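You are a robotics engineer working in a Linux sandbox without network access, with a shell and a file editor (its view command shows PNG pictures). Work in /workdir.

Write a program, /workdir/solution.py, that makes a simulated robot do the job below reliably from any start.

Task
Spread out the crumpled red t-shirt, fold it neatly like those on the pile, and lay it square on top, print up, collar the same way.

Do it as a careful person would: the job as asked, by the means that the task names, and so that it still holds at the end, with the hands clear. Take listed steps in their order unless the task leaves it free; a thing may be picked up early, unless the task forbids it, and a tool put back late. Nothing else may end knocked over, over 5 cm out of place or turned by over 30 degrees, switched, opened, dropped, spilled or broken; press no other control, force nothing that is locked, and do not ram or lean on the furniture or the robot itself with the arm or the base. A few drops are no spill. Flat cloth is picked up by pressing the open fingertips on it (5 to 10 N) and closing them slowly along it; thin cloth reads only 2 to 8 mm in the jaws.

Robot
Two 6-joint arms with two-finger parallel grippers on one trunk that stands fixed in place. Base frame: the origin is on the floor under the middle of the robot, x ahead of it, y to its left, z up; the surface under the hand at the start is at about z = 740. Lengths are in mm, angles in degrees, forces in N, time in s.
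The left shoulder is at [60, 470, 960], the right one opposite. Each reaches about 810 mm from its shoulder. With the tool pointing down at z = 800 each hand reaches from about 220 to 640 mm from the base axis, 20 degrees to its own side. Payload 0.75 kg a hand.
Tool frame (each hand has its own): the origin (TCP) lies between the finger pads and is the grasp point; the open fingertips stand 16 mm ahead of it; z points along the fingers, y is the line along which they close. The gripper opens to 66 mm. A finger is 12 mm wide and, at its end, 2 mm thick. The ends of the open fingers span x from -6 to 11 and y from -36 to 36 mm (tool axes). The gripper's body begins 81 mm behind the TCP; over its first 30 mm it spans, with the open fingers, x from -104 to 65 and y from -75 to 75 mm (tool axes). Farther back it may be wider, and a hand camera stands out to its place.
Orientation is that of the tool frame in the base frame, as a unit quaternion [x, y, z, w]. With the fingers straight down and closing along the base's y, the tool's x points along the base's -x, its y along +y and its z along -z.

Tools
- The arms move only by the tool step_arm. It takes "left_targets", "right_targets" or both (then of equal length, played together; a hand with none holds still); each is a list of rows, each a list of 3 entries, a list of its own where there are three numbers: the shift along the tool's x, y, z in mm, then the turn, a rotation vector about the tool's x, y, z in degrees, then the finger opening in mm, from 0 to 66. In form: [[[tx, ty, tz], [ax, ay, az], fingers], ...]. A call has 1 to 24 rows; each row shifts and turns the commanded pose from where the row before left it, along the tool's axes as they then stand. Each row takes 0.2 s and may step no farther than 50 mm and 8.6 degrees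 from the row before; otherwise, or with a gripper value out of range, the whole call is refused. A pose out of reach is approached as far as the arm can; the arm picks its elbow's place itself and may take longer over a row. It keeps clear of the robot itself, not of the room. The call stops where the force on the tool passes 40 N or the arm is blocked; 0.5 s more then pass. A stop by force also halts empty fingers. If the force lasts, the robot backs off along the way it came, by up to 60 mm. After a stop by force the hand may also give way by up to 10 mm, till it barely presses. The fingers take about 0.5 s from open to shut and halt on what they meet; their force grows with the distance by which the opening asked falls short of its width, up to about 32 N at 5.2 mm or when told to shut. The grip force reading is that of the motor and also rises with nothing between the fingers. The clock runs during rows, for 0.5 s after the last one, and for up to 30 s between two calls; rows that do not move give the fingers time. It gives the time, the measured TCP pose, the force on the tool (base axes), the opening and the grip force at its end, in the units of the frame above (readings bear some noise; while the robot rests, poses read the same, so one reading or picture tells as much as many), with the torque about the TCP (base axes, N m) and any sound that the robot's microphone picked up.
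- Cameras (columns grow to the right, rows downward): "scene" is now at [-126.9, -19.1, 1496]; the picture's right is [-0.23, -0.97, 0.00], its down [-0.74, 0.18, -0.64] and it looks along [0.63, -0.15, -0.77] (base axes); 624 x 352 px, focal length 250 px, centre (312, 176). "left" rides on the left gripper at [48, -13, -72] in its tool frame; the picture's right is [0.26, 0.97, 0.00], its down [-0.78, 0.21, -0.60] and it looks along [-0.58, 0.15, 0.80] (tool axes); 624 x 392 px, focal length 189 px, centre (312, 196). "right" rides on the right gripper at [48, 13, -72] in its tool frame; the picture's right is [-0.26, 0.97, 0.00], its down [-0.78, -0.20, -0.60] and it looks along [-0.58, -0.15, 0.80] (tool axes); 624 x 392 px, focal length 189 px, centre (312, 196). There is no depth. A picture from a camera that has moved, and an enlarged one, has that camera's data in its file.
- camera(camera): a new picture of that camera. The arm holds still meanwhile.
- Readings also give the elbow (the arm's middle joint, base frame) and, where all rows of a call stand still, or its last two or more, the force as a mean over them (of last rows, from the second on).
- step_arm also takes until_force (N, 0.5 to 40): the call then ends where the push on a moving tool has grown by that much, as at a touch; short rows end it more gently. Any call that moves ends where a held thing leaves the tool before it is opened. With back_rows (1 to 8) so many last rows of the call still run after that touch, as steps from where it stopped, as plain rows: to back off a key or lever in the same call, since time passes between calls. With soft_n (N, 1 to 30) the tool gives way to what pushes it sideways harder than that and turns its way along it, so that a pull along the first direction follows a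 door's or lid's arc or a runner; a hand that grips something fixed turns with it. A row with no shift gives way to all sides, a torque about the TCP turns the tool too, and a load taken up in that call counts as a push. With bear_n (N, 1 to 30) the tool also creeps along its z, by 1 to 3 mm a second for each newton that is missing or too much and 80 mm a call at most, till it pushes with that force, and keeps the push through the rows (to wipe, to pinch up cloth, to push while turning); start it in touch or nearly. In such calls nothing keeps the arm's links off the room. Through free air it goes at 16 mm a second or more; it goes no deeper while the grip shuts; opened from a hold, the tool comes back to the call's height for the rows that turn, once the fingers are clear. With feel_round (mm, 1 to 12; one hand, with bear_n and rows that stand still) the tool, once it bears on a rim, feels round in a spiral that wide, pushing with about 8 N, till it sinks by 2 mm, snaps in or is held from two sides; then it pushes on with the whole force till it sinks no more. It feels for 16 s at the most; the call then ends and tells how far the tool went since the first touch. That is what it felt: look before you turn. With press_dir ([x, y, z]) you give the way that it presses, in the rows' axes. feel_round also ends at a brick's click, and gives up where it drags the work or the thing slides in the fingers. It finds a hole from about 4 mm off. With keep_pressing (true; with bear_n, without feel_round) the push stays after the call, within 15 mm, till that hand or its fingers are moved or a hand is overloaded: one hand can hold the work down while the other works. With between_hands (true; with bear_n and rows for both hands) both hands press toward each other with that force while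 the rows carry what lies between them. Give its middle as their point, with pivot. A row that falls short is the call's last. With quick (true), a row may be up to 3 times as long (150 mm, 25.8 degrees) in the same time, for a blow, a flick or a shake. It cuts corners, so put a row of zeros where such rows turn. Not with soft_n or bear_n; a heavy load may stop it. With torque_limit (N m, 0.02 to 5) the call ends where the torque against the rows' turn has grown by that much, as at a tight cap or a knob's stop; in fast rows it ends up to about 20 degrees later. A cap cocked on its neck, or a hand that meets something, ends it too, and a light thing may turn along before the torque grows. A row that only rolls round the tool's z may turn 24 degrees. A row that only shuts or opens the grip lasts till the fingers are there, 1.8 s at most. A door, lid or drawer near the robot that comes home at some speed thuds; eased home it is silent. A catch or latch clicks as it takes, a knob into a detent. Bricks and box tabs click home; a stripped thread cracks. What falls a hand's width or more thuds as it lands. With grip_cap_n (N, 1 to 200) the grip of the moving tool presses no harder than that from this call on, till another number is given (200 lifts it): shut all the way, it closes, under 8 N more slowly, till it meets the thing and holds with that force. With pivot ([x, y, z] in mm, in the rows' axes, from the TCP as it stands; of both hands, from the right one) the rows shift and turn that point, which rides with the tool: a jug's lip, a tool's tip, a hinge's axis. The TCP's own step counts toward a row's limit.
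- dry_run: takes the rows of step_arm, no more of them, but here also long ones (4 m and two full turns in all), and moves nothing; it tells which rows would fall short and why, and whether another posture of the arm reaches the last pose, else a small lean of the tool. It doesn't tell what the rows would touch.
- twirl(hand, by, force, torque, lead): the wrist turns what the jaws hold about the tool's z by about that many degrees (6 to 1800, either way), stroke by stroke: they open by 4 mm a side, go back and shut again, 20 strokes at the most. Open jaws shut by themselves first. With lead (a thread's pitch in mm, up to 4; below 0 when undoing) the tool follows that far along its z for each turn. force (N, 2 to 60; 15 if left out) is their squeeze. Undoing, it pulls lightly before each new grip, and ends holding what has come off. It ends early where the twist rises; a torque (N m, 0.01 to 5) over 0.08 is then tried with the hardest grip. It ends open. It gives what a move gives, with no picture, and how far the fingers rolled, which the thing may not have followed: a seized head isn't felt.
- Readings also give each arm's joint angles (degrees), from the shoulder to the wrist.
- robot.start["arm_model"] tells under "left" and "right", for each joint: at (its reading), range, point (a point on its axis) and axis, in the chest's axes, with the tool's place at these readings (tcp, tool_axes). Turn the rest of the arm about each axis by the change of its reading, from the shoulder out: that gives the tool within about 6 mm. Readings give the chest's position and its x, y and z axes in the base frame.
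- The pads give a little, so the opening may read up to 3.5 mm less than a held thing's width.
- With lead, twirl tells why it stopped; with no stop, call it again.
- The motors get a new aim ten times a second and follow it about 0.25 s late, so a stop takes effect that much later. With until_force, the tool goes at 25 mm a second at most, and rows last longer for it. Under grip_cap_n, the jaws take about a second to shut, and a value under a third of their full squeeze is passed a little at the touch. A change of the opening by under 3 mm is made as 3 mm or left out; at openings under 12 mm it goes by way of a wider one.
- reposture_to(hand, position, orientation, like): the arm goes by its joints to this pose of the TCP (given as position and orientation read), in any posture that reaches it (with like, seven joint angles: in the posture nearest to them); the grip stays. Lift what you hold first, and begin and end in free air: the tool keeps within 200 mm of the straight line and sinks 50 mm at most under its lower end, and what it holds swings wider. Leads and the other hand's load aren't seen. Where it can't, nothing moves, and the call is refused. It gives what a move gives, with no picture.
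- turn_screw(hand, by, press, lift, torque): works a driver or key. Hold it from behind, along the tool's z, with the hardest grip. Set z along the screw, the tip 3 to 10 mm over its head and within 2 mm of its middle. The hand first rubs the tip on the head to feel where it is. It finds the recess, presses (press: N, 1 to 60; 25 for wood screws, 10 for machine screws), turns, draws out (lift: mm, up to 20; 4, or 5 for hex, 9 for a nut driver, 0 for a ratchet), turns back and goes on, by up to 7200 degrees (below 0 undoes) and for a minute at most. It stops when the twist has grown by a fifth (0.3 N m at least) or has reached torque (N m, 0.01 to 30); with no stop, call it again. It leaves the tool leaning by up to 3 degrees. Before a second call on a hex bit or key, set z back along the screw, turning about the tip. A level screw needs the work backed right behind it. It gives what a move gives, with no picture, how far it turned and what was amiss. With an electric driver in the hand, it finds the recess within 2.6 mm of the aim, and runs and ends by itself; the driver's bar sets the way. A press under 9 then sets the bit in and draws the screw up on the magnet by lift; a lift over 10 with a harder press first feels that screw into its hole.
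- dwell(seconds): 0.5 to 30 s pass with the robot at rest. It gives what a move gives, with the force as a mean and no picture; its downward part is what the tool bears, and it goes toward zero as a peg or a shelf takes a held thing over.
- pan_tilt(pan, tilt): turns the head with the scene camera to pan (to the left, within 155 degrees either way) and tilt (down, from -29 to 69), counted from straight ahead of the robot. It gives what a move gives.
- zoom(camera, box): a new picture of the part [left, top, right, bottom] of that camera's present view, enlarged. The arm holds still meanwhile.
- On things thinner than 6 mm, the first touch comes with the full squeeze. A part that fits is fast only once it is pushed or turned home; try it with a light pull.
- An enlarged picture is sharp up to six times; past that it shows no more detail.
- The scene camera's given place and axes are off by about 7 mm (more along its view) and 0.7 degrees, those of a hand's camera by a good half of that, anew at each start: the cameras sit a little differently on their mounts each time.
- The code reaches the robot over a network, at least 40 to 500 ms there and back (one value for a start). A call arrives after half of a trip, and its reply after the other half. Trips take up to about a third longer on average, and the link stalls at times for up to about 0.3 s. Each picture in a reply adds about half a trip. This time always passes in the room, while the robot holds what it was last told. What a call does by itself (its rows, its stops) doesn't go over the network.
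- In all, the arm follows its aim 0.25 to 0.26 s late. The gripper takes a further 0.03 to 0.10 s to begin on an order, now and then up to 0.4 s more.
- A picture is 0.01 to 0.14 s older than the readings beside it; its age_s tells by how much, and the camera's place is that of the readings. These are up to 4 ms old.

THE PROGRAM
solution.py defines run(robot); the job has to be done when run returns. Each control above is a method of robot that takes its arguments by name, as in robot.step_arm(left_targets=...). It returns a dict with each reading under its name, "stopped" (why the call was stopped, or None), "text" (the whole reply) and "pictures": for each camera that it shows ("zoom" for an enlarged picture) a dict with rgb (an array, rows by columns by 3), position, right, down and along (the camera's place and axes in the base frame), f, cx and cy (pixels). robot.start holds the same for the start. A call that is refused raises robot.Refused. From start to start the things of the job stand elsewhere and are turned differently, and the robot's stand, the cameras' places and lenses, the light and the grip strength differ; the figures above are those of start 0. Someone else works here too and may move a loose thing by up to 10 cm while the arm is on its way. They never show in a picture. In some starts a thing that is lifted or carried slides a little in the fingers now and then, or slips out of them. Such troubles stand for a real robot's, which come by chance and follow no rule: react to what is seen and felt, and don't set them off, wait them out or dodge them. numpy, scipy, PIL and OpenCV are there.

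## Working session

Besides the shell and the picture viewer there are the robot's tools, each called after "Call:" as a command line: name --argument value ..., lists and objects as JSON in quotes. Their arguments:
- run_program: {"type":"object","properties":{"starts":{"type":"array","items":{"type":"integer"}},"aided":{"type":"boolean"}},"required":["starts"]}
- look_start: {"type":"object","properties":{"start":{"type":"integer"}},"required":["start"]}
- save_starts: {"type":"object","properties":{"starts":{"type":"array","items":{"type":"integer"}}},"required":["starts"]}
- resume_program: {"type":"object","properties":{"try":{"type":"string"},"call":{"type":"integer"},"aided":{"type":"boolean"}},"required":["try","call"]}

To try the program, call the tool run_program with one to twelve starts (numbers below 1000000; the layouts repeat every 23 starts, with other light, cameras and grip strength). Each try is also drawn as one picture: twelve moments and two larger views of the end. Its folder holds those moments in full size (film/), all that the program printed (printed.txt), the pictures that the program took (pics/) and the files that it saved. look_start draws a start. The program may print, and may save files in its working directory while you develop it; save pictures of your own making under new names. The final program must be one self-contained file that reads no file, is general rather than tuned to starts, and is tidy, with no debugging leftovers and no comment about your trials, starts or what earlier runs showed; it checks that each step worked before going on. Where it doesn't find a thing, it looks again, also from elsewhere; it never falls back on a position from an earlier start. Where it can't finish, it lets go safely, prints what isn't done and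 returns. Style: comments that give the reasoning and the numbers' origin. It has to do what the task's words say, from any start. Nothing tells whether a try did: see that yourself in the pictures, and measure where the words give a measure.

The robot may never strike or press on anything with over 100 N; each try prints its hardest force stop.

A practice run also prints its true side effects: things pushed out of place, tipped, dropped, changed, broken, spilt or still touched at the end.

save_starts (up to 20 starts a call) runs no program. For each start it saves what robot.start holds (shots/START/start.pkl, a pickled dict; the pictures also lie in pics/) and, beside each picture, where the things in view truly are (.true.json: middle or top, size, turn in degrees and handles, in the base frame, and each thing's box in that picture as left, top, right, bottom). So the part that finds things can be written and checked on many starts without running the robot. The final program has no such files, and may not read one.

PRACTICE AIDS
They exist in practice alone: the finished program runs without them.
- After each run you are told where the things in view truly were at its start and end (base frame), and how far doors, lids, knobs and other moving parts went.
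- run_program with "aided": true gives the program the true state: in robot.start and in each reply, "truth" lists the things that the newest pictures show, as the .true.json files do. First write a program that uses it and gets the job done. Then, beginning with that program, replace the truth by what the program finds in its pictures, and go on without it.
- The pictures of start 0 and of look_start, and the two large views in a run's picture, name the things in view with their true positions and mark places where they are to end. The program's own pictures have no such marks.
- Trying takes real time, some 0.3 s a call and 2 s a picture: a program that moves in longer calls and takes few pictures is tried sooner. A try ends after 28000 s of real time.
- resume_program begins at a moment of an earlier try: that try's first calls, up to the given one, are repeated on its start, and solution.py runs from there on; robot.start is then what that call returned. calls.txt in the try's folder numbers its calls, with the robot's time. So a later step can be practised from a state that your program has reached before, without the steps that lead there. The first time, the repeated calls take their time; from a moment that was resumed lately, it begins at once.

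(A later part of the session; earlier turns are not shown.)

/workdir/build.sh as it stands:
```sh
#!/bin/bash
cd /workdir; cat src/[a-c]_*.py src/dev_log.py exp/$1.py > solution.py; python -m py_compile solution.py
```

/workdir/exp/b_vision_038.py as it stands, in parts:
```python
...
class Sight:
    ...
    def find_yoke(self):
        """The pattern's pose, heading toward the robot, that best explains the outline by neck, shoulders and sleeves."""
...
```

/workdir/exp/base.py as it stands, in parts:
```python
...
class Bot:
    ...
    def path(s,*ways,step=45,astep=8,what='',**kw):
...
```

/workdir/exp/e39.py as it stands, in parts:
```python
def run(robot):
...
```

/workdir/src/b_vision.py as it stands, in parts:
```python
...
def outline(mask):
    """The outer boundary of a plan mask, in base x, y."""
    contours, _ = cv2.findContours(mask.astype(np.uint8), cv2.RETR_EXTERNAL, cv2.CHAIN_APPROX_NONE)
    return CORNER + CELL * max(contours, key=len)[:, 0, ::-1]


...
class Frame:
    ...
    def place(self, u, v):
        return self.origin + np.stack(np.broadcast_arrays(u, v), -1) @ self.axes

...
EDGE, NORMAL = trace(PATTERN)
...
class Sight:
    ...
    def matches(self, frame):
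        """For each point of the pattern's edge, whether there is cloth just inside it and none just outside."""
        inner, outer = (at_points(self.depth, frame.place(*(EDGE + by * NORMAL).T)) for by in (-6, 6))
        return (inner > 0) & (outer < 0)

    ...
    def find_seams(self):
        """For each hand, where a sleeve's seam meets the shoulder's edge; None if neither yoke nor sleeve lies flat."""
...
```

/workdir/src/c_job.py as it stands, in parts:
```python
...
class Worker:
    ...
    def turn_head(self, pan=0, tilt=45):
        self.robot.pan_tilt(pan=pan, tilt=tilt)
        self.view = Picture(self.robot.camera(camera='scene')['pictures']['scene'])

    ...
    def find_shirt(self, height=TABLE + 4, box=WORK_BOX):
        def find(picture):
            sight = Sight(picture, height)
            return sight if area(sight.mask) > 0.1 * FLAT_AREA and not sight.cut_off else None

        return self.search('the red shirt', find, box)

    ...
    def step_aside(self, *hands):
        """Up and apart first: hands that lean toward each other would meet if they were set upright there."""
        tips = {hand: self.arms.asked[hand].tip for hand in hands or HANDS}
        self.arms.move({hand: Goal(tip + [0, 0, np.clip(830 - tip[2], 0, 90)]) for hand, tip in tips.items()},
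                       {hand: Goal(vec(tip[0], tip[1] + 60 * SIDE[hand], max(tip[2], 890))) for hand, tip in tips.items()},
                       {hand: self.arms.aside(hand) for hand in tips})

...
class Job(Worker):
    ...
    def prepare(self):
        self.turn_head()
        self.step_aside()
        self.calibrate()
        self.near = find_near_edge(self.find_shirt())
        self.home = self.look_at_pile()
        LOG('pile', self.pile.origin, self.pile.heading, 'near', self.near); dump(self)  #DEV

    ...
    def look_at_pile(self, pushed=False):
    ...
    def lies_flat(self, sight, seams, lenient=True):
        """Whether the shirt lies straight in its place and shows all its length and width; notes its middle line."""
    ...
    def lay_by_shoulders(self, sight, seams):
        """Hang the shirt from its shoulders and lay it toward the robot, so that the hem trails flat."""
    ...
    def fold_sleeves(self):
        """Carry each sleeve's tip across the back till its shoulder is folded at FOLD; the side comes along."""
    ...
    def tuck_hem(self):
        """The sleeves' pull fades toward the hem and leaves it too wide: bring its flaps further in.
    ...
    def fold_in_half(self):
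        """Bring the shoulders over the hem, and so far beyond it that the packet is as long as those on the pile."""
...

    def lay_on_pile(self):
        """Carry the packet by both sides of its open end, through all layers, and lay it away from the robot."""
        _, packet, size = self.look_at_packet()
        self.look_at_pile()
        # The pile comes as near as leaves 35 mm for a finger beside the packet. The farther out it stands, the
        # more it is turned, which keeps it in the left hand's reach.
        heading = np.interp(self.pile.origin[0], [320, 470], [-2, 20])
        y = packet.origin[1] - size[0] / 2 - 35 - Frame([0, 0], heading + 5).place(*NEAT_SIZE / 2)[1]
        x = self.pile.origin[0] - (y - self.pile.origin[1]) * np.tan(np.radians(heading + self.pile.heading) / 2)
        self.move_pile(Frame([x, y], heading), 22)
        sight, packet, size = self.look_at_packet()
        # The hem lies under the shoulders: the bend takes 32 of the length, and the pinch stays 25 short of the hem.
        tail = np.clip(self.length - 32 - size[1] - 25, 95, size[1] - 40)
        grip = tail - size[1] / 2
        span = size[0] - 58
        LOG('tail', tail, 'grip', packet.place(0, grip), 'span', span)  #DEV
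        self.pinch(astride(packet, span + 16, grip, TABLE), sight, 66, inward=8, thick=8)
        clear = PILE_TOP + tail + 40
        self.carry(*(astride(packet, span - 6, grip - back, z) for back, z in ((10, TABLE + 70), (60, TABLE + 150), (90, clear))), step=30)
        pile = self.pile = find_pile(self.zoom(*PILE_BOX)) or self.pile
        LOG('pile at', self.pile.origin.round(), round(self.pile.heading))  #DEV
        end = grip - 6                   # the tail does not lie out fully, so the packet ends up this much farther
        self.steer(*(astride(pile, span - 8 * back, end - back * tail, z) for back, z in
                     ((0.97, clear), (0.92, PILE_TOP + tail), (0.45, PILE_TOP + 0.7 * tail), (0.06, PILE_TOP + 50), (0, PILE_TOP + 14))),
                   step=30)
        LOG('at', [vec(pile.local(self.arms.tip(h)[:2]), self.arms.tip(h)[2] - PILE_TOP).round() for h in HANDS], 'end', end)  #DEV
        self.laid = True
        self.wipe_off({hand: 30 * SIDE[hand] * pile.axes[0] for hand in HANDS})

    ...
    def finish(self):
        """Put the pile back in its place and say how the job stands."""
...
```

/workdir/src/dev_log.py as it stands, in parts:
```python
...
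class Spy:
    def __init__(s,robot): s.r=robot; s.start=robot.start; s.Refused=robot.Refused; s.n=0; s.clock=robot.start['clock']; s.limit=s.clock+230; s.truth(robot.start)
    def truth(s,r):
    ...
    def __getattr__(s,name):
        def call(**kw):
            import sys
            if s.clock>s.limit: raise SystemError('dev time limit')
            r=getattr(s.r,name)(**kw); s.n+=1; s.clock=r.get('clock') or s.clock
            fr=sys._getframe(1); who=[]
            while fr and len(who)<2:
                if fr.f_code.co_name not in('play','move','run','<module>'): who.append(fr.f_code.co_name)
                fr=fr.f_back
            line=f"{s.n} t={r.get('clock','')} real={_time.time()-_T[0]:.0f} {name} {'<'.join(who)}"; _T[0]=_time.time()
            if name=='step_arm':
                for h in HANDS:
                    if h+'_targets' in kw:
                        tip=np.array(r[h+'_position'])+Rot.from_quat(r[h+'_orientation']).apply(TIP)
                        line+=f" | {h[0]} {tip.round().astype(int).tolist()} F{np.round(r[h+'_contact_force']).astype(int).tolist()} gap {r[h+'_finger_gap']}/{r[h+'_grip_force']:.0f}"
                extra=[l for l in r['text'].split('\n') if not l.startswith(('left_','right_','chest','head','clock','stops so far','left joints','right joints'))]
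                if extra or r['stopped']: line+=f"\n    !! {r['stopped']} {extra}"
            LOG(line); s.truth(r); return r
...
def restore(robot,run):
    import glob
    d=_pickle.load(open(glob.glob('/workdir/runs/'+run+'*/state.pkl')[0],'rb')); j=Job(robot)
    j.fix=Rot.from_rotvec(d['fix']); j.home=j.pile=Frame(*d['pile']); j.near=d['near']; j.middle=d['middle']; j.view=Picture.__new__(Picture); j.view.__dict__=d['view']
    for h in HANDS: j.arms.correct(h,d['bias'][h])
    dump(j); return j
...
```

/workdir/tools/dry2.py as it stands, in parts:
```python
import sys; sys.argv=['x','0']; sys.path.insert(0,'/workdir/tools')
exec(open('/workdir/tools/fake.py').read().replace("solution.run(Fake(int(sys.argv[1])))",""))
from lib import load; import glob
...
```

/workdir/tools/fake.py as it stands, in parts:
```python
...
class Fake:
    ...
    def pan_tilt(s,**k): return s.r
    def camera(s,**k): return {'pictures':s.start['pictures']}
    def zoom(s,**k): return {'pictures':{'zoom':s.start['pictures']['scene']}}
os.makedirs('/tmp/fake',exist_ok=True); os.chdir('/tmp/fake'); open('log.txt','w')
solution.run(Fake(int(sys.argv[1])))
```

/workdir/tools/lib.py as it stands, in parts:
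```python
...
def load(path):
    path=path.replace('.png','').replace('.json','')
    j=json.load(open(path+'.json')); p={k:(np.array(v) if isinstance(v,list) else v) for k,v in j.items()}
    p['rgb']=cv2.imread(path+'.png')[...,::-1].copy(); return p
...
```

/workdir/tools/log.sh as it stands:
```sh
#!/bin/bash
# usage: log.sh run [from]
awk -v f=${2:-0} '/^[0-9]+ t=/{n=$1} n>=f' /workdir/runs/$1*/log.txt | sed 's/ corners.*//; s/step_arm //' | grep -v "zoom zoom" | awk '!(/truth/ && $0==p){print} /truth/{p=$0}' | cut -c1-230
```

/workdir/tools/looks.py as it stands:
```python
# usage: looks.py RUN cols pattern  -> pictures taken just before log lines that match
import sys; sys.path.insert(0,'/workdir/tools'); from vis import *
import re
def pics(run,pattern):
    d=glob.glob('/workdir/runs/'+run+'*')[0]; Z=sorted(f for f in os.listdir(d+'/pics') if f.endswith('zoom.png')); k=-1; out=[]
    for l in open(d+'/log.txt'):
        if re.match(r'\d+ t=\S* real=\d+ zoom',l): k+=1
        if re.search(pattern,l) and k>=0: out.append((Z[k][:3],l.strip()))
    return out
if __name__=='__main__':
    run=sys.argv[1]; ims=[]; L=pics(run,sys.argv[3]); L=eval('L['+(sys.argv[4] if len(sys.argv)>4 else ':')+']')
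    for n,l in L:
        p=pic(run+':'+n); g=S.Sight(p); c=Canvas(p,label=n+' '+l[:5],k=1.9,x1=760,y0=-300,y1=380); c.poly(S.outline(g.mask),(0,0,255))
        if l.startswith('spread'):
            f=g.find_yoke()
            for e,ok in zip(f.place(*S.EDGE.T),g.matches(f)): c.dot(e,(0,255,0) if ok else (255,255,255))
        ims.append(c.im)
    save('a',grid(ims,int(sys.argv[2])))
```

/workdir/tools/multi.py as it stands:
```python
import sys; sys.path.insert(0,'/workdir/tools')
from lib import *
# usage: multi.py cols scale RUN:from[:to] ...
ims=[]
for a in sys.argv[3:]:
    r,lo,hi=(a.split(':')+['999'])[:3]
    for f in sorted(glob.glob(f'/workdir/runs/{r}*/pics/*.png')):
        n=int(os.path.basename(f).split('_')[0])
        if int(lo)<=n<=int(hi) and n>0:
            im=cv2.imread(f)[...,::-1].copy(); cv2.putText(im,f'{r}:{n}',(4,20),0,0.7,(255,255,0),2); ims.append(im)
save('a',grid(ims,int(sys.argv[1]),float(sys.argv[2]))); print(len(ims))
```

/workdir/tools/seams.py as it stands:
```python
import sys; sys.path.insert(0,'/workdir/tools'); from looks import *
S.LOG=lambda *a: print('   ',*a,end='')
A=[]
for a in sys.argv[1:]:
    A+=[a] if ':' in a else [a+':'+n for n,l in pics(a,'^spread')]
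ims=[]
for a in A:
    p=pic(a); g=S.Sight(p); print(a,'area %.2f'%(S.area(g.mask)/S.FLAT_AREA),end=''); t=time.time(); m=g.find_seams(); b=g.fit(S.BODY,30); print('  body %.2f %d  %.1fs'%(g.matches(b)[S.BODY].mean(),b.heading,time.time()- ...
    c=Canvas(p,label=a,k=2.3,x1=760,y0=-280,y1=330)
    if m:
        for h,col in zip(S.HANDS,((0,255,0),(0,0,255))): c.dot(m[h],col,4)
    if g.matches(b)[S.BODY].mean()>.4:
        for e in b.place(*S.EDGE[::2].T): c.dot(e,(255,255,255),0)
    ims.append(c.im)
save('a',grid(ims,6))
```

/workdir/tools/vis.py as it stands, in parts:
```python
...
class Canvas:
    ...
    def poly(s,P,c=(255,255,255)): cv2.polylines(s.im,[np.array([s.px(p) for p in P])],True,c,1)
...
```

```bash
cd /workdir && sed -i 's/s.limit=s.clock+230/s.limit=s.clock+290/' src/dev_log.py && ./build.sh full && cat > tools/kin.py <<'E'
import sys; sys.argv=['x','0']; sys.path.insert(0,'/workdir/tools')
exec(open('/workdir/tools/fake.py').read().replace("solution.run(Fake(int(sys.argv[1])))",""))
S=solution; from lib import load; import glob
def P(a): return load(glob.glob('/workdir/runs/'+a.replace(':','*/pics/')+'*.png')[0])
class F(Fake):
    def zoom(s,**k):
        who=[]; fr=sys._getframe(1)
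        while fr: who.append(fr.f_code.co_name); fr=fr.f_back
        return {'pictures':{'zoom':s.pile if 'look_at_pile' in who or who[3]=='lay_on_pile' or who[2]=='lay_on_pile' else s.pic}}
    def step_arm(s,**k):
        r=Fake.step_arm(s,**k)
        for h in S.HANDS: r[h+'_contact_force']=[0,0,8 if r[h+'_position'][2]<765 else 0]; r[h+'_grip_force']=30*(r[h+'_finger_gap']<3)
        return r
f=F(0); f.pic=P('038_start4:046'); f.pile=P('031:112'); j=S.Job(S.Spy(f)); j.near=236; j.middle=10; j.restarts=2; j.turn_head(); j.step_aside(); j.home=j.look_at_pile()
g=j.find_shirt(); m=g.find_seams(); print(m,j.lies_flat(g,m,False))
j.lay_by_shoulders(g,m); f.pic=P('031:059'); j.fold_sleeves(); f.pic=P('038_start4:095'); j.tuck_hem(); f.pic=P('031:090'); j.fold_in_half(); f.pic=P('031:113'); j.lay_on_pile()
f.pic=f.pile=P('031:135'); j.finish()
print(open('log.txt').read())
E
python tools/kin.py | grep -v "zoom zoom\|press_and\|step_aside" | sed 's/ F\[[^]]*\] gap [0-9.]*\/[0-9]*//g; s/real=[0-9]* step_arm//' | cut -c1-170
```

```text
{'left': array([371.01315656,  39.04844995]), 'right': array([ 546.        , -198.36463626])} False
The shirt lies folded on the pile.
1 t=0.0 real=0 pan_tilt turn_head
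2 t= real=0 camera turn_head
pile at [ 349. -222.] 12
seams {'left': (np.float64(0.12), -134), 'right': (np.float64(-0.12), -141), 'yoke': (np.float64(0.09), -140)}
line [630. 101.] -126.9 shown [  0.66 294.45 434.   209.56] amiss [-68.5 -53.1 -52.1 -16.7]
6 t=7.2  pinch<lay_by_shoulders | l [386, 50, 785] | r [560, -188, 785]
10 t=12.5  carry<lay_by_shoulders | l [446, 160, 1164] | r [446, -140, 1164]
12 t=17.8  carry<lay_by_shoulders | l [296, 160, 755] | r [296, -140, 755]
14 t=18.7  let_go<lay_by_shoulders | l [296, 160, 755] | r [296, -140, 755]
seams {'left': (np.float64(0.1), -176), 'right': (np.float64(0.12), 178), 'yoke': (np.float64(0.14), -178)}
line [651.  49.] -175.2 shown [  0.98 423.12 314.81 235.97] amiss [22.3 -4.8 -3.1 -2.8]
17 t=25.3  pinch<fold_sleeves | l [339, 256, 785] | r [331, -194, 785]
21 t=30.8  carry<turn_over | l [343, -13, 777]
fold at -188.99999999999994 224.1719628590373 more 60.0
23 t=32.1  carry<fold_sleeves | l [344, -73, 757]
24 t=33.8  wipe_off<fold_sleeves | l [348, -114, 797]
26 t=40.6  carry<turn_over | r [294, 37, 783]
fold at -188.99999999999994 224.1719628590373 more 60.0
28 t=41.9  carry<fold_sleeves | r [285, 97, 763]
29 t=43.6  wipe_off<fold_sleeves | r [281, 139, 803]
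   widths [(20, -101, 100), (75, -126, 138), (130, -76, 95), (185, -77, 78), (240, -74, 77), (295, -78, 85), (350, -93, 84), (405, -58, 83)]
strip [636.  28.] -170.9 length 425.0 top 97.0 all 152.0
hem left 139.38202561309492 58.8774538840787
32 t=50.6  pinch<tuck_hem | l [559, 140, 785]
36 t=54.9  carry<turn_over | l [589, 69, 754]
37 t=56.6  wipe_off<tuck_hem | l [594, 38, 794]
   widths [(20, -111, 98), (75, -141, 123), (130, -83, 83), (185, -81, 73), (240, -75, 77), (295, -77, 85), (350, -89, 89), (405, -57, 86)]
strip [636.  14.] -173.7 length 420.0 top 93.0 all 150.0
hem right 140.52917096749496 41.80814363663953
40 t=63.4  pinch<tuck_hem | r [602, -116, 785]
44 t=67.7  carry<turn_over | r [612, -37, 754]
45 t=69.4  wipe_off<tuck_hem | r [608, -6, 794]
   widths [(20, -107, 98), (75, -136, 130), (130, -80, 87), (185, -79, 76), (240, -74, 77), (295, -77, 86), (350, -90, 87), (405, -58, 86)]
strip [636.  20.] -172.7 length 422.0 top 94.0 all 146.0
hem left 145.02946226035886 62.461250599615916
48 t=76.2  pinch<tuck_hem | l [559, 140, 785]
52 t=80.5  carry<turn_over | l [587, 62, 754]
53 t=82.2  wipe_off<tuck_hem | l [591, 32, 794]
   widths [(20, -108, 98), (75, -139, 127), (130, -81, 85), (185, -80, 74), (240, -74, 76), (295, -77, 85), (350, -89, 87), (405, -58, 86)]
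strip [637.  17.] -173.2 length 422.0 top 93.0 all 147.0
hem right 143.0384001305365 44.08423363570031
56 t=89.0  pinch<tuck_hem | r [602, -116, 785]
60 t=93.3  carry<turn_over | r [611, -34, 754]
61 t=95.0  wipe_off<tuck_hem | r [607, -4, 794]
   widths [(20, -107, 98), (75, -137, 130), (130, -80, 87), (185, -79, 75), (240, -74, 76), (295, -77, 86), (350, -90, 87), (405, -58, 86)]
strip [637.  19.] -172.8 length 422.0 top 94.0 all 146.0
   widths [(20, -89, 76), (75, -90, 85), (130, -89, 90), (185, -88, 92), (240, -87, 90), (295, -90, 91), (350, -91, 92), (405, 0, 77)]
strip [651.  44.] -179.0 length 408.0 top 93.0 all 93.0
demand the sides are not folded in neatly True
65 t=103.4  pinch<fold_in_half | l [274, 112, 785] | r [263, -39, 785]
69 t=107.3  carry<fold_in_half | l [221, 105, 865] | r [224, -33, 865]
length 398.50265042556964 back 45.851874003635544 hem [652.89704701  42.09916268] end [693.38768758  42.83628475]
71 t=108.8  carry<steer | l [339, 111, 858] | r [342, -38, 858]
72 t=110.7  carry<steer | l [522, 115, 866] | r [525, -35, 866]
73 t=112.2  carry<steer | l [626, 116, 862] | r [629, -33, 862]
74 t=113.3  carry<steer | l [658, 117, 825] | r [661, -33, 825]
75 t=114.4  carry<steer | l [679, 117, 790] | r [670, -32, 790]
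76 t=115.5  carry<steer | l [692, 118, 761] | r [647, -32, 761]
77 t=117.4  wipe_off<fold_in_half | l [734, 125, 801] | r [687, -39, 801]
packet [572.  41.] 6.5 [179. 218.] out 4.102121271508025 print 3688.0
demand the packet is not neat True
pile at [ 349. -222.] 12
81 t=125.6  move_pile<lay_on_pile | r [376, -348, 772]
82 t=128.3  move_pile<lay_on_pile | r [351, -316, 765]
83 t=132.4  move_pile<lay_on_pile | r [300, -470, 980]
pile at [ 349. -222.] 12
85 t=136.7  move_pile<lay_on_pile | r [376, -348, 772]
86 t=139.6  move_pile<lay_on_pile | r [350, -291, 765]
87 t=143.7  move_pile<lay_on_pile | r [300, -470, 980]
pile at [ 349. -222.] 12
89 t=148.0  move_pile<lay_on_pile | r [376, -348, 772]
90 t=151.3  move_pile<lay_on_pile | r [349, -266, 765]
91 t=155.4  move_pile<lay_on_pile | r [300, -470, 980]
pile at [ 349. -222.] 12
packet [572.  41.] 6.5 [179. 218.] out 4.102121271508025 print 3688.0
demand the packet is not neat True
tail 123.14564692037573 grip [585.50577885  43.02394952] span 121.41516873106033
94 t=158.9  pinch<lay_on_pile | l [578, 111, 800] | r [593, -25, 800]
99 t=164.9  carry<lay_on_pile | l [490, 90, 965] | r [503, -25, 965]
pile at [ 349. -222.] 12
101 t=168.2  carry<steer | l [229, -189, 965] | r [252, -300, 965]
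102 t=169.3  carry<steer | l [235, -187, 925] | r [258, -299, 925]
103 t=170.6  carry<steer | l [291, -174, 888] | r [315, -289, 888]
104 t=171.9  carry<steer | l [338, -162, 852] | r [362, -281, 852]
105 t=173.0  carry<steer | l [345, -160, 816] | r [370, -279, 816]
at [array([61.,  8., 14.]), array([-61.,   8.,  14.])] end 7.967145167778767
106 t=174.7  wipe_off<lay_on_pile | l [338, -128, 856] | r [376, -312, 856]
on pile [ 5. 13.] 5.0 [193. 207.] out 4.389475885152336
```

Call:
run_program --starts '[8,22]' --aided true

```text
start 8: the program ran to its end; ended at 295 s after 149 calls; force stops 0; side effects: none; picture: runs/041_start8/film.png
truly, at the start (base frame, mm): small red t-shirt middle [452.0, 40.0, 753.0], its own corners (two of the hem, then the upper outer ends) [[478.0, 178.0, 757.0], [377.0, 23.0, 741.0], [623.0, 93.0, 744.0], [486.0, 5.0, 756.0]], the middle of its top edge [483.0, 16.0, 750.0], 34% lying open; folded green t-shirt middle [420.0, -331.0, 792.0], turned -90.0 degrees; folded cream t-shirt middle [428.0, -325.0, 771.0], turned -89.0 degrees; folded green t-shirt middle [420.0, -333.0, 750.0], turned -91.0 degrees
truly, at the end (base frame, mm): small red t-shirt middle [426.0, 4.0, 749.0], its own corners (two of the hem, then the upper outer ends) [[639.0, 8.0, 747.0], [603.0, -80.0, 757.0], [331.0, 67.0, 763.0], [336.0, -31.0, 761.0]], the middle of its top edge [239.0, 0.0, 742.0], 48% lying open; folded cream t-shirt middle [426.0, -350.0, 771.0], turned -90.0 degrees; folded green t-shirt middle [420.0, -357.0, 750.0], turned -93.0 degrees; folded green t-shirt middle [421.0, -356.0, 792.0], turned -90.0 degrees
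dev time limit

start 22: the program ran to its end; ended at 290 s after 166 calls; force stops 0; side effects: holiday tee is still touched; picture: runs/041_start22/film.png
truly, at the start (base frame, mm): small red t-shirt middle [493.0, 100.0, 753.0], its own corners (two of the hem, then the upper outer ends) [[544.0, 231.0, 757.0], [417.0, 97.0, 741.0], [671.0, 120.0, 744.0], [520.0, 59.0, 755.0]], the middle of its top edge [519.0, 71.0, 750.0], 34% lying open; folded green t-shirt middle [470.0, -331.0, 792.0], turned -90.0 degrees
truly, at the end (base frame, mm): small red t-shirt middle [535.0, 21.0, 751.0], its own corners (two of the hem, then the upper outer ends) [[399.0, 7.0, 767.0], [562.0, -172.0, 755.0], [436.0, -110.0, 741.0], [631.0, 211.0, 752.0]], the middle of its top edge [439.0, 121.0, 750.0], 51% lying open; folded cream t-shirt middle [479.0, -344.0, 771.0], turned -89.0 degrees; folded green t-shirt middle [471.0, -351.0, 750.0], turned -91.0 degrees; folded green t-shirt middle [471.0, -349.0, 792.0], turned -90.0 degrees; low laundry basket middle [740.0, 520.0, 777.0], turned -87.0 degrees
spread_out: the cloth has slipped from the left hand
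spread_out: the fingers get no hold of the cloth
dev time limit
```

```bash
cd /workdir; for r in 041_start8 041_start22; do grep -v "truth\|^[0-9]* t=" runs/$r/log.txt | sed 's/np.float64//g; s/array//g' | cut -c1-170; echo; done; python tools/looks.py 041_start22 4 '^spread|^strip' && cp view/a.png view/b.png; python tools/looks.py 041_start8 4 '^spread|^strip'
```

```text
calibrated 4 [-0.44 -0.19 -0.36] {'left': ([-6., -1.,  0.]), 'right': ([5., 0., 0.])}
pile at [ 414. -336.] 3
pile [ 414.21271601 -335.77980354] 2.5481576919555664 near 230.0
pile at [ 414. -336.] 2
pile at [ 414. -358.] 0
seams {'left': ((-0.23), 117), 'right': ((-0.23), 141), 'yoke': ((-0.23), -167)}
spread None area 0.35 print 0.0
span 430.4058654578212 sag 63.25847984826669 slack 24.792941384644234
span 452.71951270400103 sag 48.74490712119632 slack 13.995809199459504
seams {'left': ((0.13), -131), 'right': ((-0.29), -158), 'yoke': ((-0.05), -155)}
spread {'left': ([369.,   4.]), 'right': ([ 550., -221.])} area 0.65 print 0.0
line [629. 133.] -125.9 shown [  0.65 339.94 406.   219.04] amiss [-29.4 -54.1 -58.3 -15.3]
seams {'left': ((-0.08), 118), 'right': ((-0.08), -125), 'yoke': ((0.18), 178)}
spread {'left': ([299., 164.]), 'right': ([ 287., -131.])} area 0.94 print 0.0
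line [661.   8.] 178.5 shown [  0.94 406.43 326.   231.4 ] amiss [13.6  1.5 -2.7 -0.8]
seams {'left': ((-0.06), 121), 'right': ((-0.09), -124), 'yoke': ((0.01), 174)}
spread {'left': ([320., 248.]), 'right': ([287., -46.])} area 0.88 print 0.0
line [632. -13.] 161.9 shown [  0.88 391.26 327.54 176.52] amiss [49.  18.1 15.4 11.8]
seams {'left': ((-0.14), 128), 'right': ((-0.11), -119), 'yoke': ((0.02), -175)}
spread {'left': ([291.,  46.]), 'right': ([ 317., -249.])} area 0.74 print 0.0
line [611. -51.] -171.6 shown [  0.74 357.78 304.94 162.7 ] amiss [-80.4  -8.4  -8.5  -3.4]
span 400.63774291875797 sag 17.951113086100122 slack 2.1448633949284868
seams {'left': ((-0.32), 161), 'right': ((-0.12), 148), 'yoke': ((0.18), 166)}
spread {'left': ([486., 137.]), 'right': ([ 416., -151.])} area 0.58 print 0.0
line [659.  10.] -178.1 shown [  0.58 254.57 393.   209.67] amiss [  3.6  -1.9  -0.  -15.6]
seams {'left': ((-0.11), 107), 'right': ((0.13), 157), 'yoke': ((0.15), 163)}
spread {'left': ([337., 238.]), 'right': ([252., -46.])} area 0.99 print 0.0
line [668. -21.] 162.8 shown [  0.99 433.65 325.   200.03] amiss [38.6 17.2  1.6  0.5]
seams {'left': ((-0.08), 123), 'right': ((0.13), 175), 'yoke': ((0.25), 178)}
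spread {'left': ([275., 155.]), 'right': ([ 267., -141.])} area 1.0 print 0.0
line [663.   2.] 179.2 shown [  1.   436.18 323.   229.56] amiss [ 5.   0.8  1.2 -0.8]
seams {'left': ((-0.08), 123), 'right': ((0.09), 174), 'yoke': ((0.28), 178)}
line [663.   2.] 179.0 shown [  1.   436.08 323.   229.16] amiss [ 5.2  1.   1.3 -1.1]
fold at -96.65779378510797 223.17183522868123 more 29.31558757021594
fold at -90.65779378510797 94.34220621489206 more 26.000000000000057
   widths [(20, -123, 121), (75, -116, 110), (130, -108, 92), (185, -99, 71), (240, -90, 76), (295, -87, 87), (350, -83, 93), (405, -50, 76)]
strip [634. -18.] 174.5 length 417.0 top 97.0 all 126.0
hem left 125.878266527322 -13.635492196243701
   widths [(20, -80, 112), (75, -89, 105), (130, -98, 90), (185, -99, 69), (240, -93, 72), (295, -88, 84), (350, -87, 89), (405, -76, 78)]
strip [640. -22.] 174.5 length 423.0 top 97.0 all 116.0
hem right 116.36935424348336 34.99755005257653
   widths [(20, -76, 83), (75, -86, 91), (130, -94, 93), (185, -95, 81), (240, -89, 83), (295, -89, 87), (350, -87, 90), (405, -66, 75)]
strip [639. -13.] 176.0 length 420.0 top 93.0 all 97.0
hem left 87.29365480945904 80.78700811765052
hem right 93.38329355742465 84.22798600634005
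   widths [(20, -75, 78), (75, -85, 92), (130, -94, 95), (185, -94, 81), (240, -89, 83), (295, -89, 86), (350, -88, 90), (405, -68, 75)]
strip [639. -11.] 176.4 length 421.0 top 93.0 all 98.0
demand the sides are not folded in neatly True

calibrated 4 [-0.02  0.15 -0.02] {'left': ([-3., -1.,  0.]), 'right': ([3., 1., 0.])}
pile at [ 462. -333.] 2
pile [ 462.17015888 -332.79464705] 2.3019527196884155 near 280.0
pile at [ 462. -333.] 2
pile at [ 463. -351.] 2
seams {'left': ((-0.32), -170), 'right': ((-0.23), 129), 'yoke': ((-0.22), 163)}
spread None area 0.35 print 0.0
span 424.25880765692494 sag 63.50666042029479 slack 25.349909661745794
span 447.0737263524962 sag 44.48530201961694 slack 11.803822526376683
seams {'left': ((-0.09), -126), 'right': ((-0.3), -167), 'yoke': ((-0.02), -151)}
spread None area 0.5 print 0.0
SETBACK spread_out the cloth has slipped from the left hand
pile at [ 463. -351.] 2
seams {'left': ((-0.15), 97), 'right': ((-0.38), -111), 'yoke': ((-0.33), -149)}
spread None area 0.24 print 0.0
span 388.84024391556227 sag 55.443835063990036 slack 21.081623415299664
span 407.813704989332 sag 48.348764408966645 slack 15.285430520682866
seams {'left': ((-0.24), -143), 'right': ((-0.32), 158), 'yoke': ((-0.18), -163)}
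spread None area 0.73 print 0.0
span 380.59188959782176 sag 2.9083264624912317 slack 0.05926462119386282
seams {'left': ((-0.35), -117), 'right': ((-0.29), -108), 'yoke': ((-0.09), -171)}
spread None area 0.54 print 0.0
SETBACK spread_out the fingers get no hold of the cloth
pile at [ 463. -351.] 2
seams {'left': ((-0.36), -117), 'right': ((-0.35), -108), 'yoke': ((-0.11), -170)}
spread None area 0.54 print 0.0
span 417.33212611114595 sag 48.37546534235298 slack 14.953306176200101
span 430.790101669726 sag 36.161699761862565 slack 8.09469870732014
seams {'left': ((-0.32), 152), 'right': ((-0.18), 145), 'yoke': ((0.08), 151)}
spread {'left': ([564., 238.]), 'right': ([421., -21.])} area 0.52 print 64.0
line [633. -24.] 137.6 shown [  0.52 255.48 391.   214.91] amiss [108.   42.4  43.5  13.4]
seams {'left': ((-0.38), -152), 'right': ((-0.21), 142), 'yoke': ((-0.23), 162)}
spread None area 0.8 print 0.0
span 412.25200612403864 sag 55.482388031023675 slack 19.91206243363599
span 430.17286231431103 sag 30.25776967794718 slack 5.675440153419099
seams {'left': ((-0.23), 150), 'right': ((-0.05), 145), 'yoke': ((0.24), 146)}
spread {'left': ([547., 259.]), 'right': ([381.,  14.])} area 0.59 print 1984.0
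span 393.02565661720837 sag 10.125281008160528 slack 0.6956038875536177
seams {'left': ((-0.3), 150), 'right': ((-0.24), -121), 'yoke': ((0.02), 171)}
spread {'left': ([476., 187.]), 'right': ([ 432., -106.])} area 0.57 print 0.0
line [655.   8.] 170.9 shown [  0.57 257.15 416.   213.91] amiss [36.6  9.1  9.   0.5]
Traceback (most recent call last):
  File "/workdir/tools/looks.py", line 15, in <module>
    f=g.find_yoke()
      ^^^^^^^^^^^
AttributeError: 'Sight' object has no attribute 'find_yoke'
Traceback (most recent call last):
  File "/workdir/tools/looks.py", line 15, in <module>
    f=g.find_yoke()
      ^^^^^^^^^^^
AttributeError: 'Sight' object has no attribute 'find_yoke'
```

```bash
cd /workdir && python - <<'E'
p='tools/looks.py'; s=open(p).read()
s=s.replace("""            f=g.find_yoke()
            for e,ok in zip(f.place(*S.EDGE.T),g.matches(f)): c.dot(e,(0,255,0) if ok else (255,255,255))
""","""            m=g.find_seams()
            for h,col in zip(S.HANDS,((0,255,0),(0,0,255))):
                if m: c.dot(m[h],col,4)
""").replace("; c.poly(S.outline(g.mask),(0,0,255))","").replace("import re\n","import re\nS.LOG=lambda *a:0\n")
open(p,'w').write(s)
E
python tools/looks.py 041_start22 4 '^spread|^strip' && cp view/a.png view/b.png; python tools/looks.py 041_start8 4 '^spread|^strip'
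```

```text
(no output)
```

View /workdir/view/a.png

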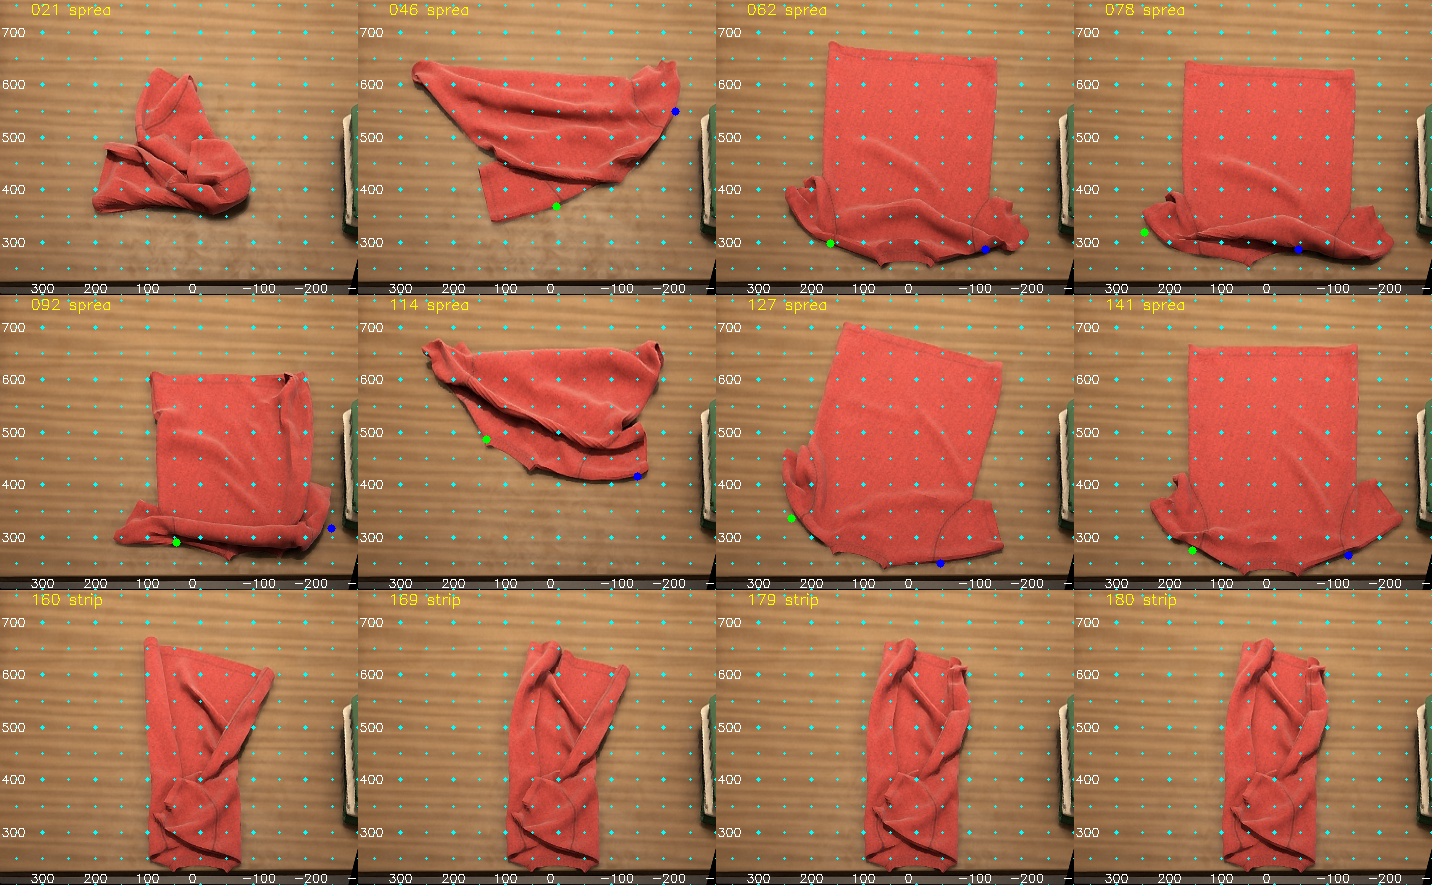

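View /workdir/view/b.png

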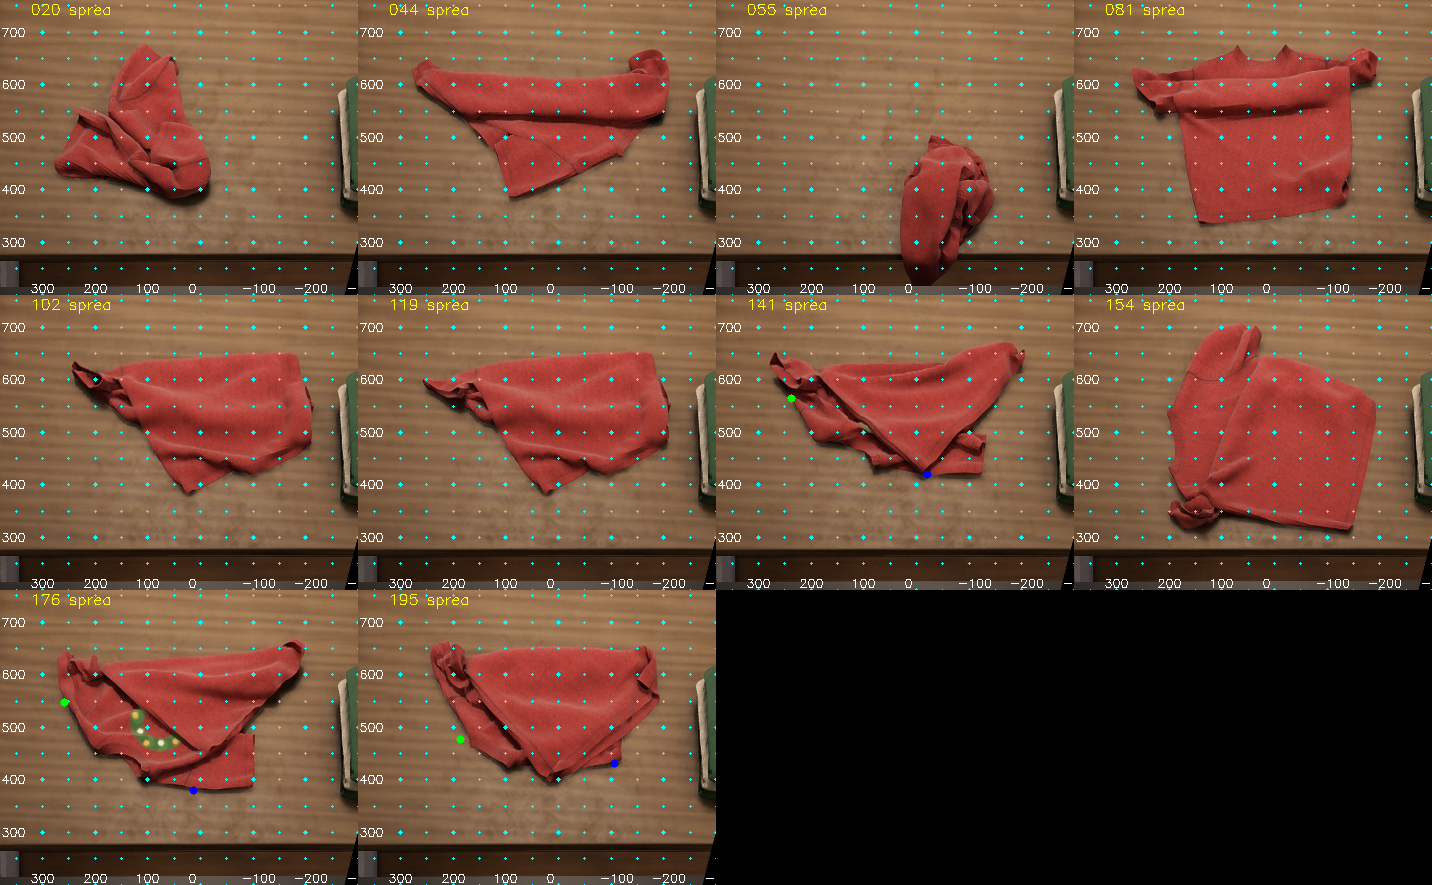

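```bash
cd /workdir && tools/log.sh 041_start8 17 | sed 's/np.float64//g; s/real=[0-9]* //' | grep -v "^seams\|^line" | cut -c1-175 | sed -n 1,82p; python tools/multi.py 4 0.6 041_start8:36:42 041_start22:36:42 041_start8:53:59 041_start8:69:75 041_start8:133:139
```

```text
     truth [[478, 178, 757], [377, 23, 741], [623, 93, 744], [486, 5, 756]] neck [483, 16, 750] open 0.34 top 788.0
spread None area 0.35 print 0.0
18 t=33.0 pinch<shake_out | l [486, 171, 790] F[4, -2, 3] gap 35.9/0
20 t=34.8 press_and_shut<pinch | l [485, 171, 746] F[1, 0, 12] gap 35.9/0
     truth [[479, 174, 745], [377, 23, 741], [623, 93, 744], [486, 5, 756]] neck [483, 16, 750] open 0.34 top 788.0
21 t=36.2 press_and_shut<pinch | l [484, 170, 745] F[-1, 0, 7] gap 1.9/33
     truth [[483, 175, 749], [380, 27, 741], [624, 93, 743], [487, 4, 755]] neck [484, 17, 750] open 0.34 top 788.0
22 t=40.0 carry<shake_out | l [369, -42, 1296] F[-7, 11, -9] gap 1.9/33
     truth [[365, -43, 1287], [284, -84, 1003], [407, -41, 770], [323, -122, 935]] neck [348, -67, 839] open 0.11 top 1298.0
23 t=42.8 carry<shake_out | l [370, 174, 1117] F[0, -1, 2] gap 1.9/33
     truth [[370, 176, 1120], [318, 242, 816], [474, -26, 741], [299, 136, 757]] neck [340, 21, 746] open 0.25 top 1120.0
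     truth [[370, 177, 1119], [329, 258, 815], [474, -26, 741], [307, 209, 753]] neck [340, 22, 747] open 0.25 top 1119.0
25 t=47.0 pinch<shake_out | r [469, -17, 792] F[4, 4, 3] gap 35.9/0
     truth [[370, 178, 1118], [312, 239, 814], [474, -26, 741], [309, 193, 750]] neck [340, 22, 747] open 0.24 top 1118.0
     truth [[370, 178, 1118], [312, 239, 814], [474, -26, 741], [308, 192, 750]] neck [340, 22, 747] open 0.24 top 1118.0
27 t=48.9 press_and_shut<pinch | r [467, -18, 742] F[1, 1, 6] gap 35.9/0
     truth [[370, 178, 1118], [312, 239, 813], [474, -26, 741], [308, 193, 749]] neck [340, 22, 747] open 0.24 top 1118.0
28 t=50.3 press_and_shut<pinch | r [465, -14, 742] F[0, 1, 11] gap 2.6/33
     truth [[370, 178, 1118], [315, 236, 811], [466, -15, 741], [307, 191, 749]] neck [340, 21, 746] open 0.24 top 1118.0
29 t=54.0 carry<stretch | l [529, 245, 1124] F[4, -2, 0] gap 1.5/33 | r [519, -184, 1127] F[14, 10, 9] gap 2.6/32
     truth [[526, 246, 1125], [554, 51, 877], [521, -187, 1124], [530, 115, 787]] neck [503, -122, 903] open 0.24 top 1143.0
     truth [[527, 245, 1126], [535, 53, 876], [521, -187, 1124], [490, 117, 790]] neck [479, -120, 905] open 0.25 top 1143.0
span 430.4058654578212 sag 63.25847984826669 slack 24.792941384644234
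31 t=55.7 carry<stretch | l [528, 256, 1133] F[-3, 0, -4] gap 1.5/33 | r [516, -197, 1133] F[-8, -3, -10] gap 2.6/33
     truth [[524, 257, 1135], [537, 51, 895], [518, -200, 1130], [501, 118, 805]] neck [488, -122, 914] open 0.23 top 1149.0
     truth [[524, 257, 1135], [540, 51, 895], [518, -200, 1130], [509, 118, 804]] neck [489, -122, 914] open 0.23 top 1149.0
span 452.71951270400103 sag 48.74490712119632 slack 13.995809199459504
33 t=57.2 carry<stretch | l [530, 262, 1130] F[13, -6, 9] gap 1.5/32 | r [519, -199, 1128] F[14, 10, 8] gap 2.6/33
     truth [[526, 263, 1132], [539, 53, 896], [520, -203, 1125], [507, 122, 804]] neck [491, -120, 911] open 0.23 top 1144.0
34 t=61.2 carry<shake_out | l [623, 264, 770] F[-16, 6, 2] gap 1.9/33 | r [612, -201, 767] F[-11, -7, 2] gap 2.6/33
     truth [[621, 266, 774], [459, 59, 742], [612, -202, 765], [339, 115, 745]] neck [413, -116, 743] open 0.61 top 782.0
35 t=62.5 let_go<shake_out | l [625, 263, 769] F[-17, 4, 2] gap 29.6/0 | r [614, -201, 767] F[-6, -4, 2] gap 29.6/0
     truth [[623, 275, 753], [459, 59, 742], [619, -223, 741], [339, 115, 745]] neck [413, -116, 743] open 0.62 top 770.0
36 t=65.9 step_aside<let_go | l [310, 470, 978] F[6, -1, 2] gap 39.6/0 | r [298, -468, 973] F[6, 0, 2] gap 39.6/0
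spread {'left': array([369.,   4.]), 'right': array([ 550., -221.])} area 0.65 print 0.0
38 t=71.7 pinch<lay_by_shoulders | l [395, 16, 790] F[2, -3, 4] gap 39.6/0 | r [562, -208, 791] F[4, 2, 3] gap 39.6/0
40 t=73.6 press_and_shut<pinch | l [393, 14, 749] F[2, -1, 13] gap 39.6/0 | r [560, -208, 743] F[4, 2, 7] gap 39.6/0
     truth [[622, 275, 753], [459, 59, 742], [619, -223, 742], [338, 114, 745]] neck [413, -116, 742] open 0.62 top 770.0
41 t=75.0 press_and_shut<pinch | l [391, 11, 748] F[1, -4, 9] gap 3.3/10 | r [562, -206, 742] F[-1, 1, 9] gap 4.4/0
     truth [[623, 275, 753], [459, 59, 742], [609, -233, 741], [334, 106, 745]] neck [414, -117, 744] open 0.61 top 770.0
42 t=76.0 press_and_shut<pinch | l [391, 11, 748] F[-2, 0, 10] gap 3.3/9 | r [562, -206, 742] F[-2, -1, 10] gap 3.0/33
43 t=79.2 carry<lay_by_shoulders | l [454, 145, 1149] F[0, -1, -5] gap 3.0/8 | r [445, -146, 1149] F[4, 4, -1] gap 3.0/33
     truth [[468, 166, 782], [465, -132, 797], [455, -198, 1114], [461, 205, 1083]] neck [417, 14, 1085] open 0.18 top 1160.0
     truth [[512, 153, 787], [419, -135, 799], [455, -199, 1114], [456, 208, 1084]] neck [419, 14, 1084] open 0.19 top 1160.0
45 t=84.9 carry<lay_by_shoulders | l [309, 151, 755] F[4, -3, 1] gap 2.6/7 | r [294, -150, 756] F[4, 4, 0] gap 2.6/33
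     truth [[677, 165, 748], [642, -152, 742], [302, -204, 741], [375, 232, 774]] neck [268, 21, 742] open 0.88 top 779.0
     truth [[677, 165, 748], [641, -151, 742], [301, -204, 741], [374, 233, 773]] neck [268, 21, 742] open 0.88 top 779.0
47 t=86.6 let_go<lay_by_shoulders | l [305, 151, 757] F[-2, 3, 8] gap 29.6/0 | r [293, -150, 754] F[5, 4, 0] gap 29.6/0
     truth [[676, 165, 748], [641, -151, 742], [303, -206, 741], [373, 242, 764]] neck [267, 22, 742] open 0.89 top 773.0
48 t=90.9 step_aside<let_go | l [308, 468, 976] F[8, 0, 3] gap 40.3/0 | r [296, -468, 978] F[8, -1, 3] gap 39.6/0
     truth [[676, 165, 748], [641, -151, 742], [303, -206, 741], [374, 243, 764]] neck [267, 21, 742] open 0.89 top 773.0
spread {'left': array([299., 164.]), 'right': array([ 287., -131.])} area 0.94 print 0.0
50 t=95.7 pinch<lay_by_shoulders | l [327, 162, 791] F[1, -1, 3] gap 40.3/0 | r [303, -129, 792] F[2, 2, 3] gap 39.6/0
52 t=98.2 press_and_shut<pinch | l [326, 162, 746] F[1, -2, 18] gap 40.0/1 | r [301, -131, 742] F[2, 1, 5] gap 39.6/0
     truth [[676, 165, 748], [641, -151, 742], [303, -206, 741], [373, 242, 765]] neck [267, 21, 742] open 0.89 top 774.0
53 t=99.2 press_and_shut<pinch | l [326, 163, 746] F[4, -4, 14] gap 39.6/0 | r [301, -130, 742] F[1, -2, 12] gap 39.6/0
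54 t=100.6 press_and_shut<pinch | l [324, 162, 746] F[2, -3, 13] gap 4.4/12 | r [303, -130, 741] F[0, -4, 11] gap 3.3/9
     truth [[664, 166, 747], [627, -152, 742], [294, -205, 741], [363, 247, 759]] neck [262, 24, 747] open 0.86 top 774.0
55 t=103.8 carry<lay_by_shoulders | l [450, 150, 1163] F[-8, 11, -9] gap 4.1/11 | r [439, -151, 1162] F[-9, -11, -11] gap 3.3/10
     truth [[506, 161, 831], [460, -142, 832], [425, -222, 1134], [467, 201, 1108]] neck [419, -1, 1114] open 0.16 top 1187.0
     truth [[530, 157, 836], [483, -142, 834], [426, -222, 1134], [469, 203, 1110]] neck [419, -1, 1114] open 0.19 top 1187.0
57 t=109.5 carry<lay_by_shoulders | l [306, 151, 753] F[5, -4, 0] gap 3.7/9 | r [296, -147, 758] F[5, 4, 0] gap 3.0/8
     truth [[643, 169, 745], [619, -151, 742], [296, -221, 753], [346, 244, 741]] neck [282, 2, 742] open 0.81 top 789.0
     truth [[642, 169, 746], [619, -151, 742], [295, -221, 752], [345, 244, 742]] neck [281, 2, 742] open 0.81 top 788.0
59 t=111.2 let_go<lay_by_shoulders | l [303, 150, 757] F[-4, 4, 7] gap 28.9/0 | r [294, -147, 756] F[5, 4, 0] gap 30.0/0
     truth [[642, 169, 745], [618, -151, 742], [288, -219, 743], [343, 245, 741]] neck [280, 2, 742] open 0.83 top 784.0
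60 t=115.4 step_aside<let_go | l [307, 469, 980] F[6, 0, 1] gap 39.6/0 | r [298, -468, 976] F[6, 0, 2] gap 40.0/0
     truth [[642, 169, 745], [618, -151, 742], [286, -219, 741], [343, 245, 741]] neck [280, 2, 742] open 0.84 top 783.0
spread {'left': array([320., 248.]), 'right': array([287., -46.])} area 0.88 print 0.0
62 t=120.2 pinch<lay_by_shoulders | l [356, 229, 790] F[2, -1, 4] gap 39.6/0 | r [306, -45, 792] F[1, 3, 4] gap 40.0/0
64 t=122.1 press_and_shut<pinch | l [355, 229, 745] F[1, -1, 10] gap 40.0/1 | r [303, -47, 741] F[0, 1, 6] gap 40.0/0
     truth [[642, 169, 745], [618, -151, 742], [284, -217, 741], [344, 243, 740]] neck [280, 0, 742] open 0.84 top 778.0
65 t=123.2 press_and_shut<pinch | l [355, 229, 745] F[1, 0, 14] gap 39.6/0 | r [303, -46, 741] F[1, 0, 9] gap 40.0/0
66 t=125.2 press_and_shut<pinch | l [355, 229, 745] F[2, -2, 13] gap 2.6/33 | r [304, -45, 741] F[-1, -2, 10] gap 4.4/33
     truth [[638, 164, 750], [608, -154, 745], [275, -211, 741], [358, 239, 740]] neck [287, -2, 742] open 0.8 top 783.0
67 t=128.2 carry<lay_by_shoulders | l [451, 153, 1164] F[-8, 9, -8] gap 2.6/34 | r [442, -147, 1147] F[-2, -1, -6] gap 4.4/33
     truth [[481, 115, 857], [507, -149, 832], [415, -220, 1031], [457, 159, 1159]] neck [436, -106, 1127] open 0.15 top 1183.0
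     truth [[508, 112, 862], [501, -176, 832], [398, -211, 1033], [458, 159, 1160]] neck [437, -107, 1128] open 0.17 top 1185.0
69 t=134.0 carry<lay_by_shoulders | l [309, 152, 753] F[4, -4, 0] gap 2.6/33 | r [294, -148, 756] F[5, 4, 0] gap 4.1/33
     truth [[603, 90, 757], [609, -192, 750], [370, -205, 741], [309, 169, 741]] neck [285, -99, 749] open 0.69 top 796.0
     truth [[603, 89, 757], [608, -190, 748], [369, -205, 741], [309, 169, 741]] neck [285, -99, 748] open 0.69 top 796.0
71 t=135.7 let_go<lay_by_shoulders | l [304, 152, 755] F[0, 0, 8] gap 29.2/0 | r [292, -149, 754] F[4, 2, 0] gap 30.3/0
10
```

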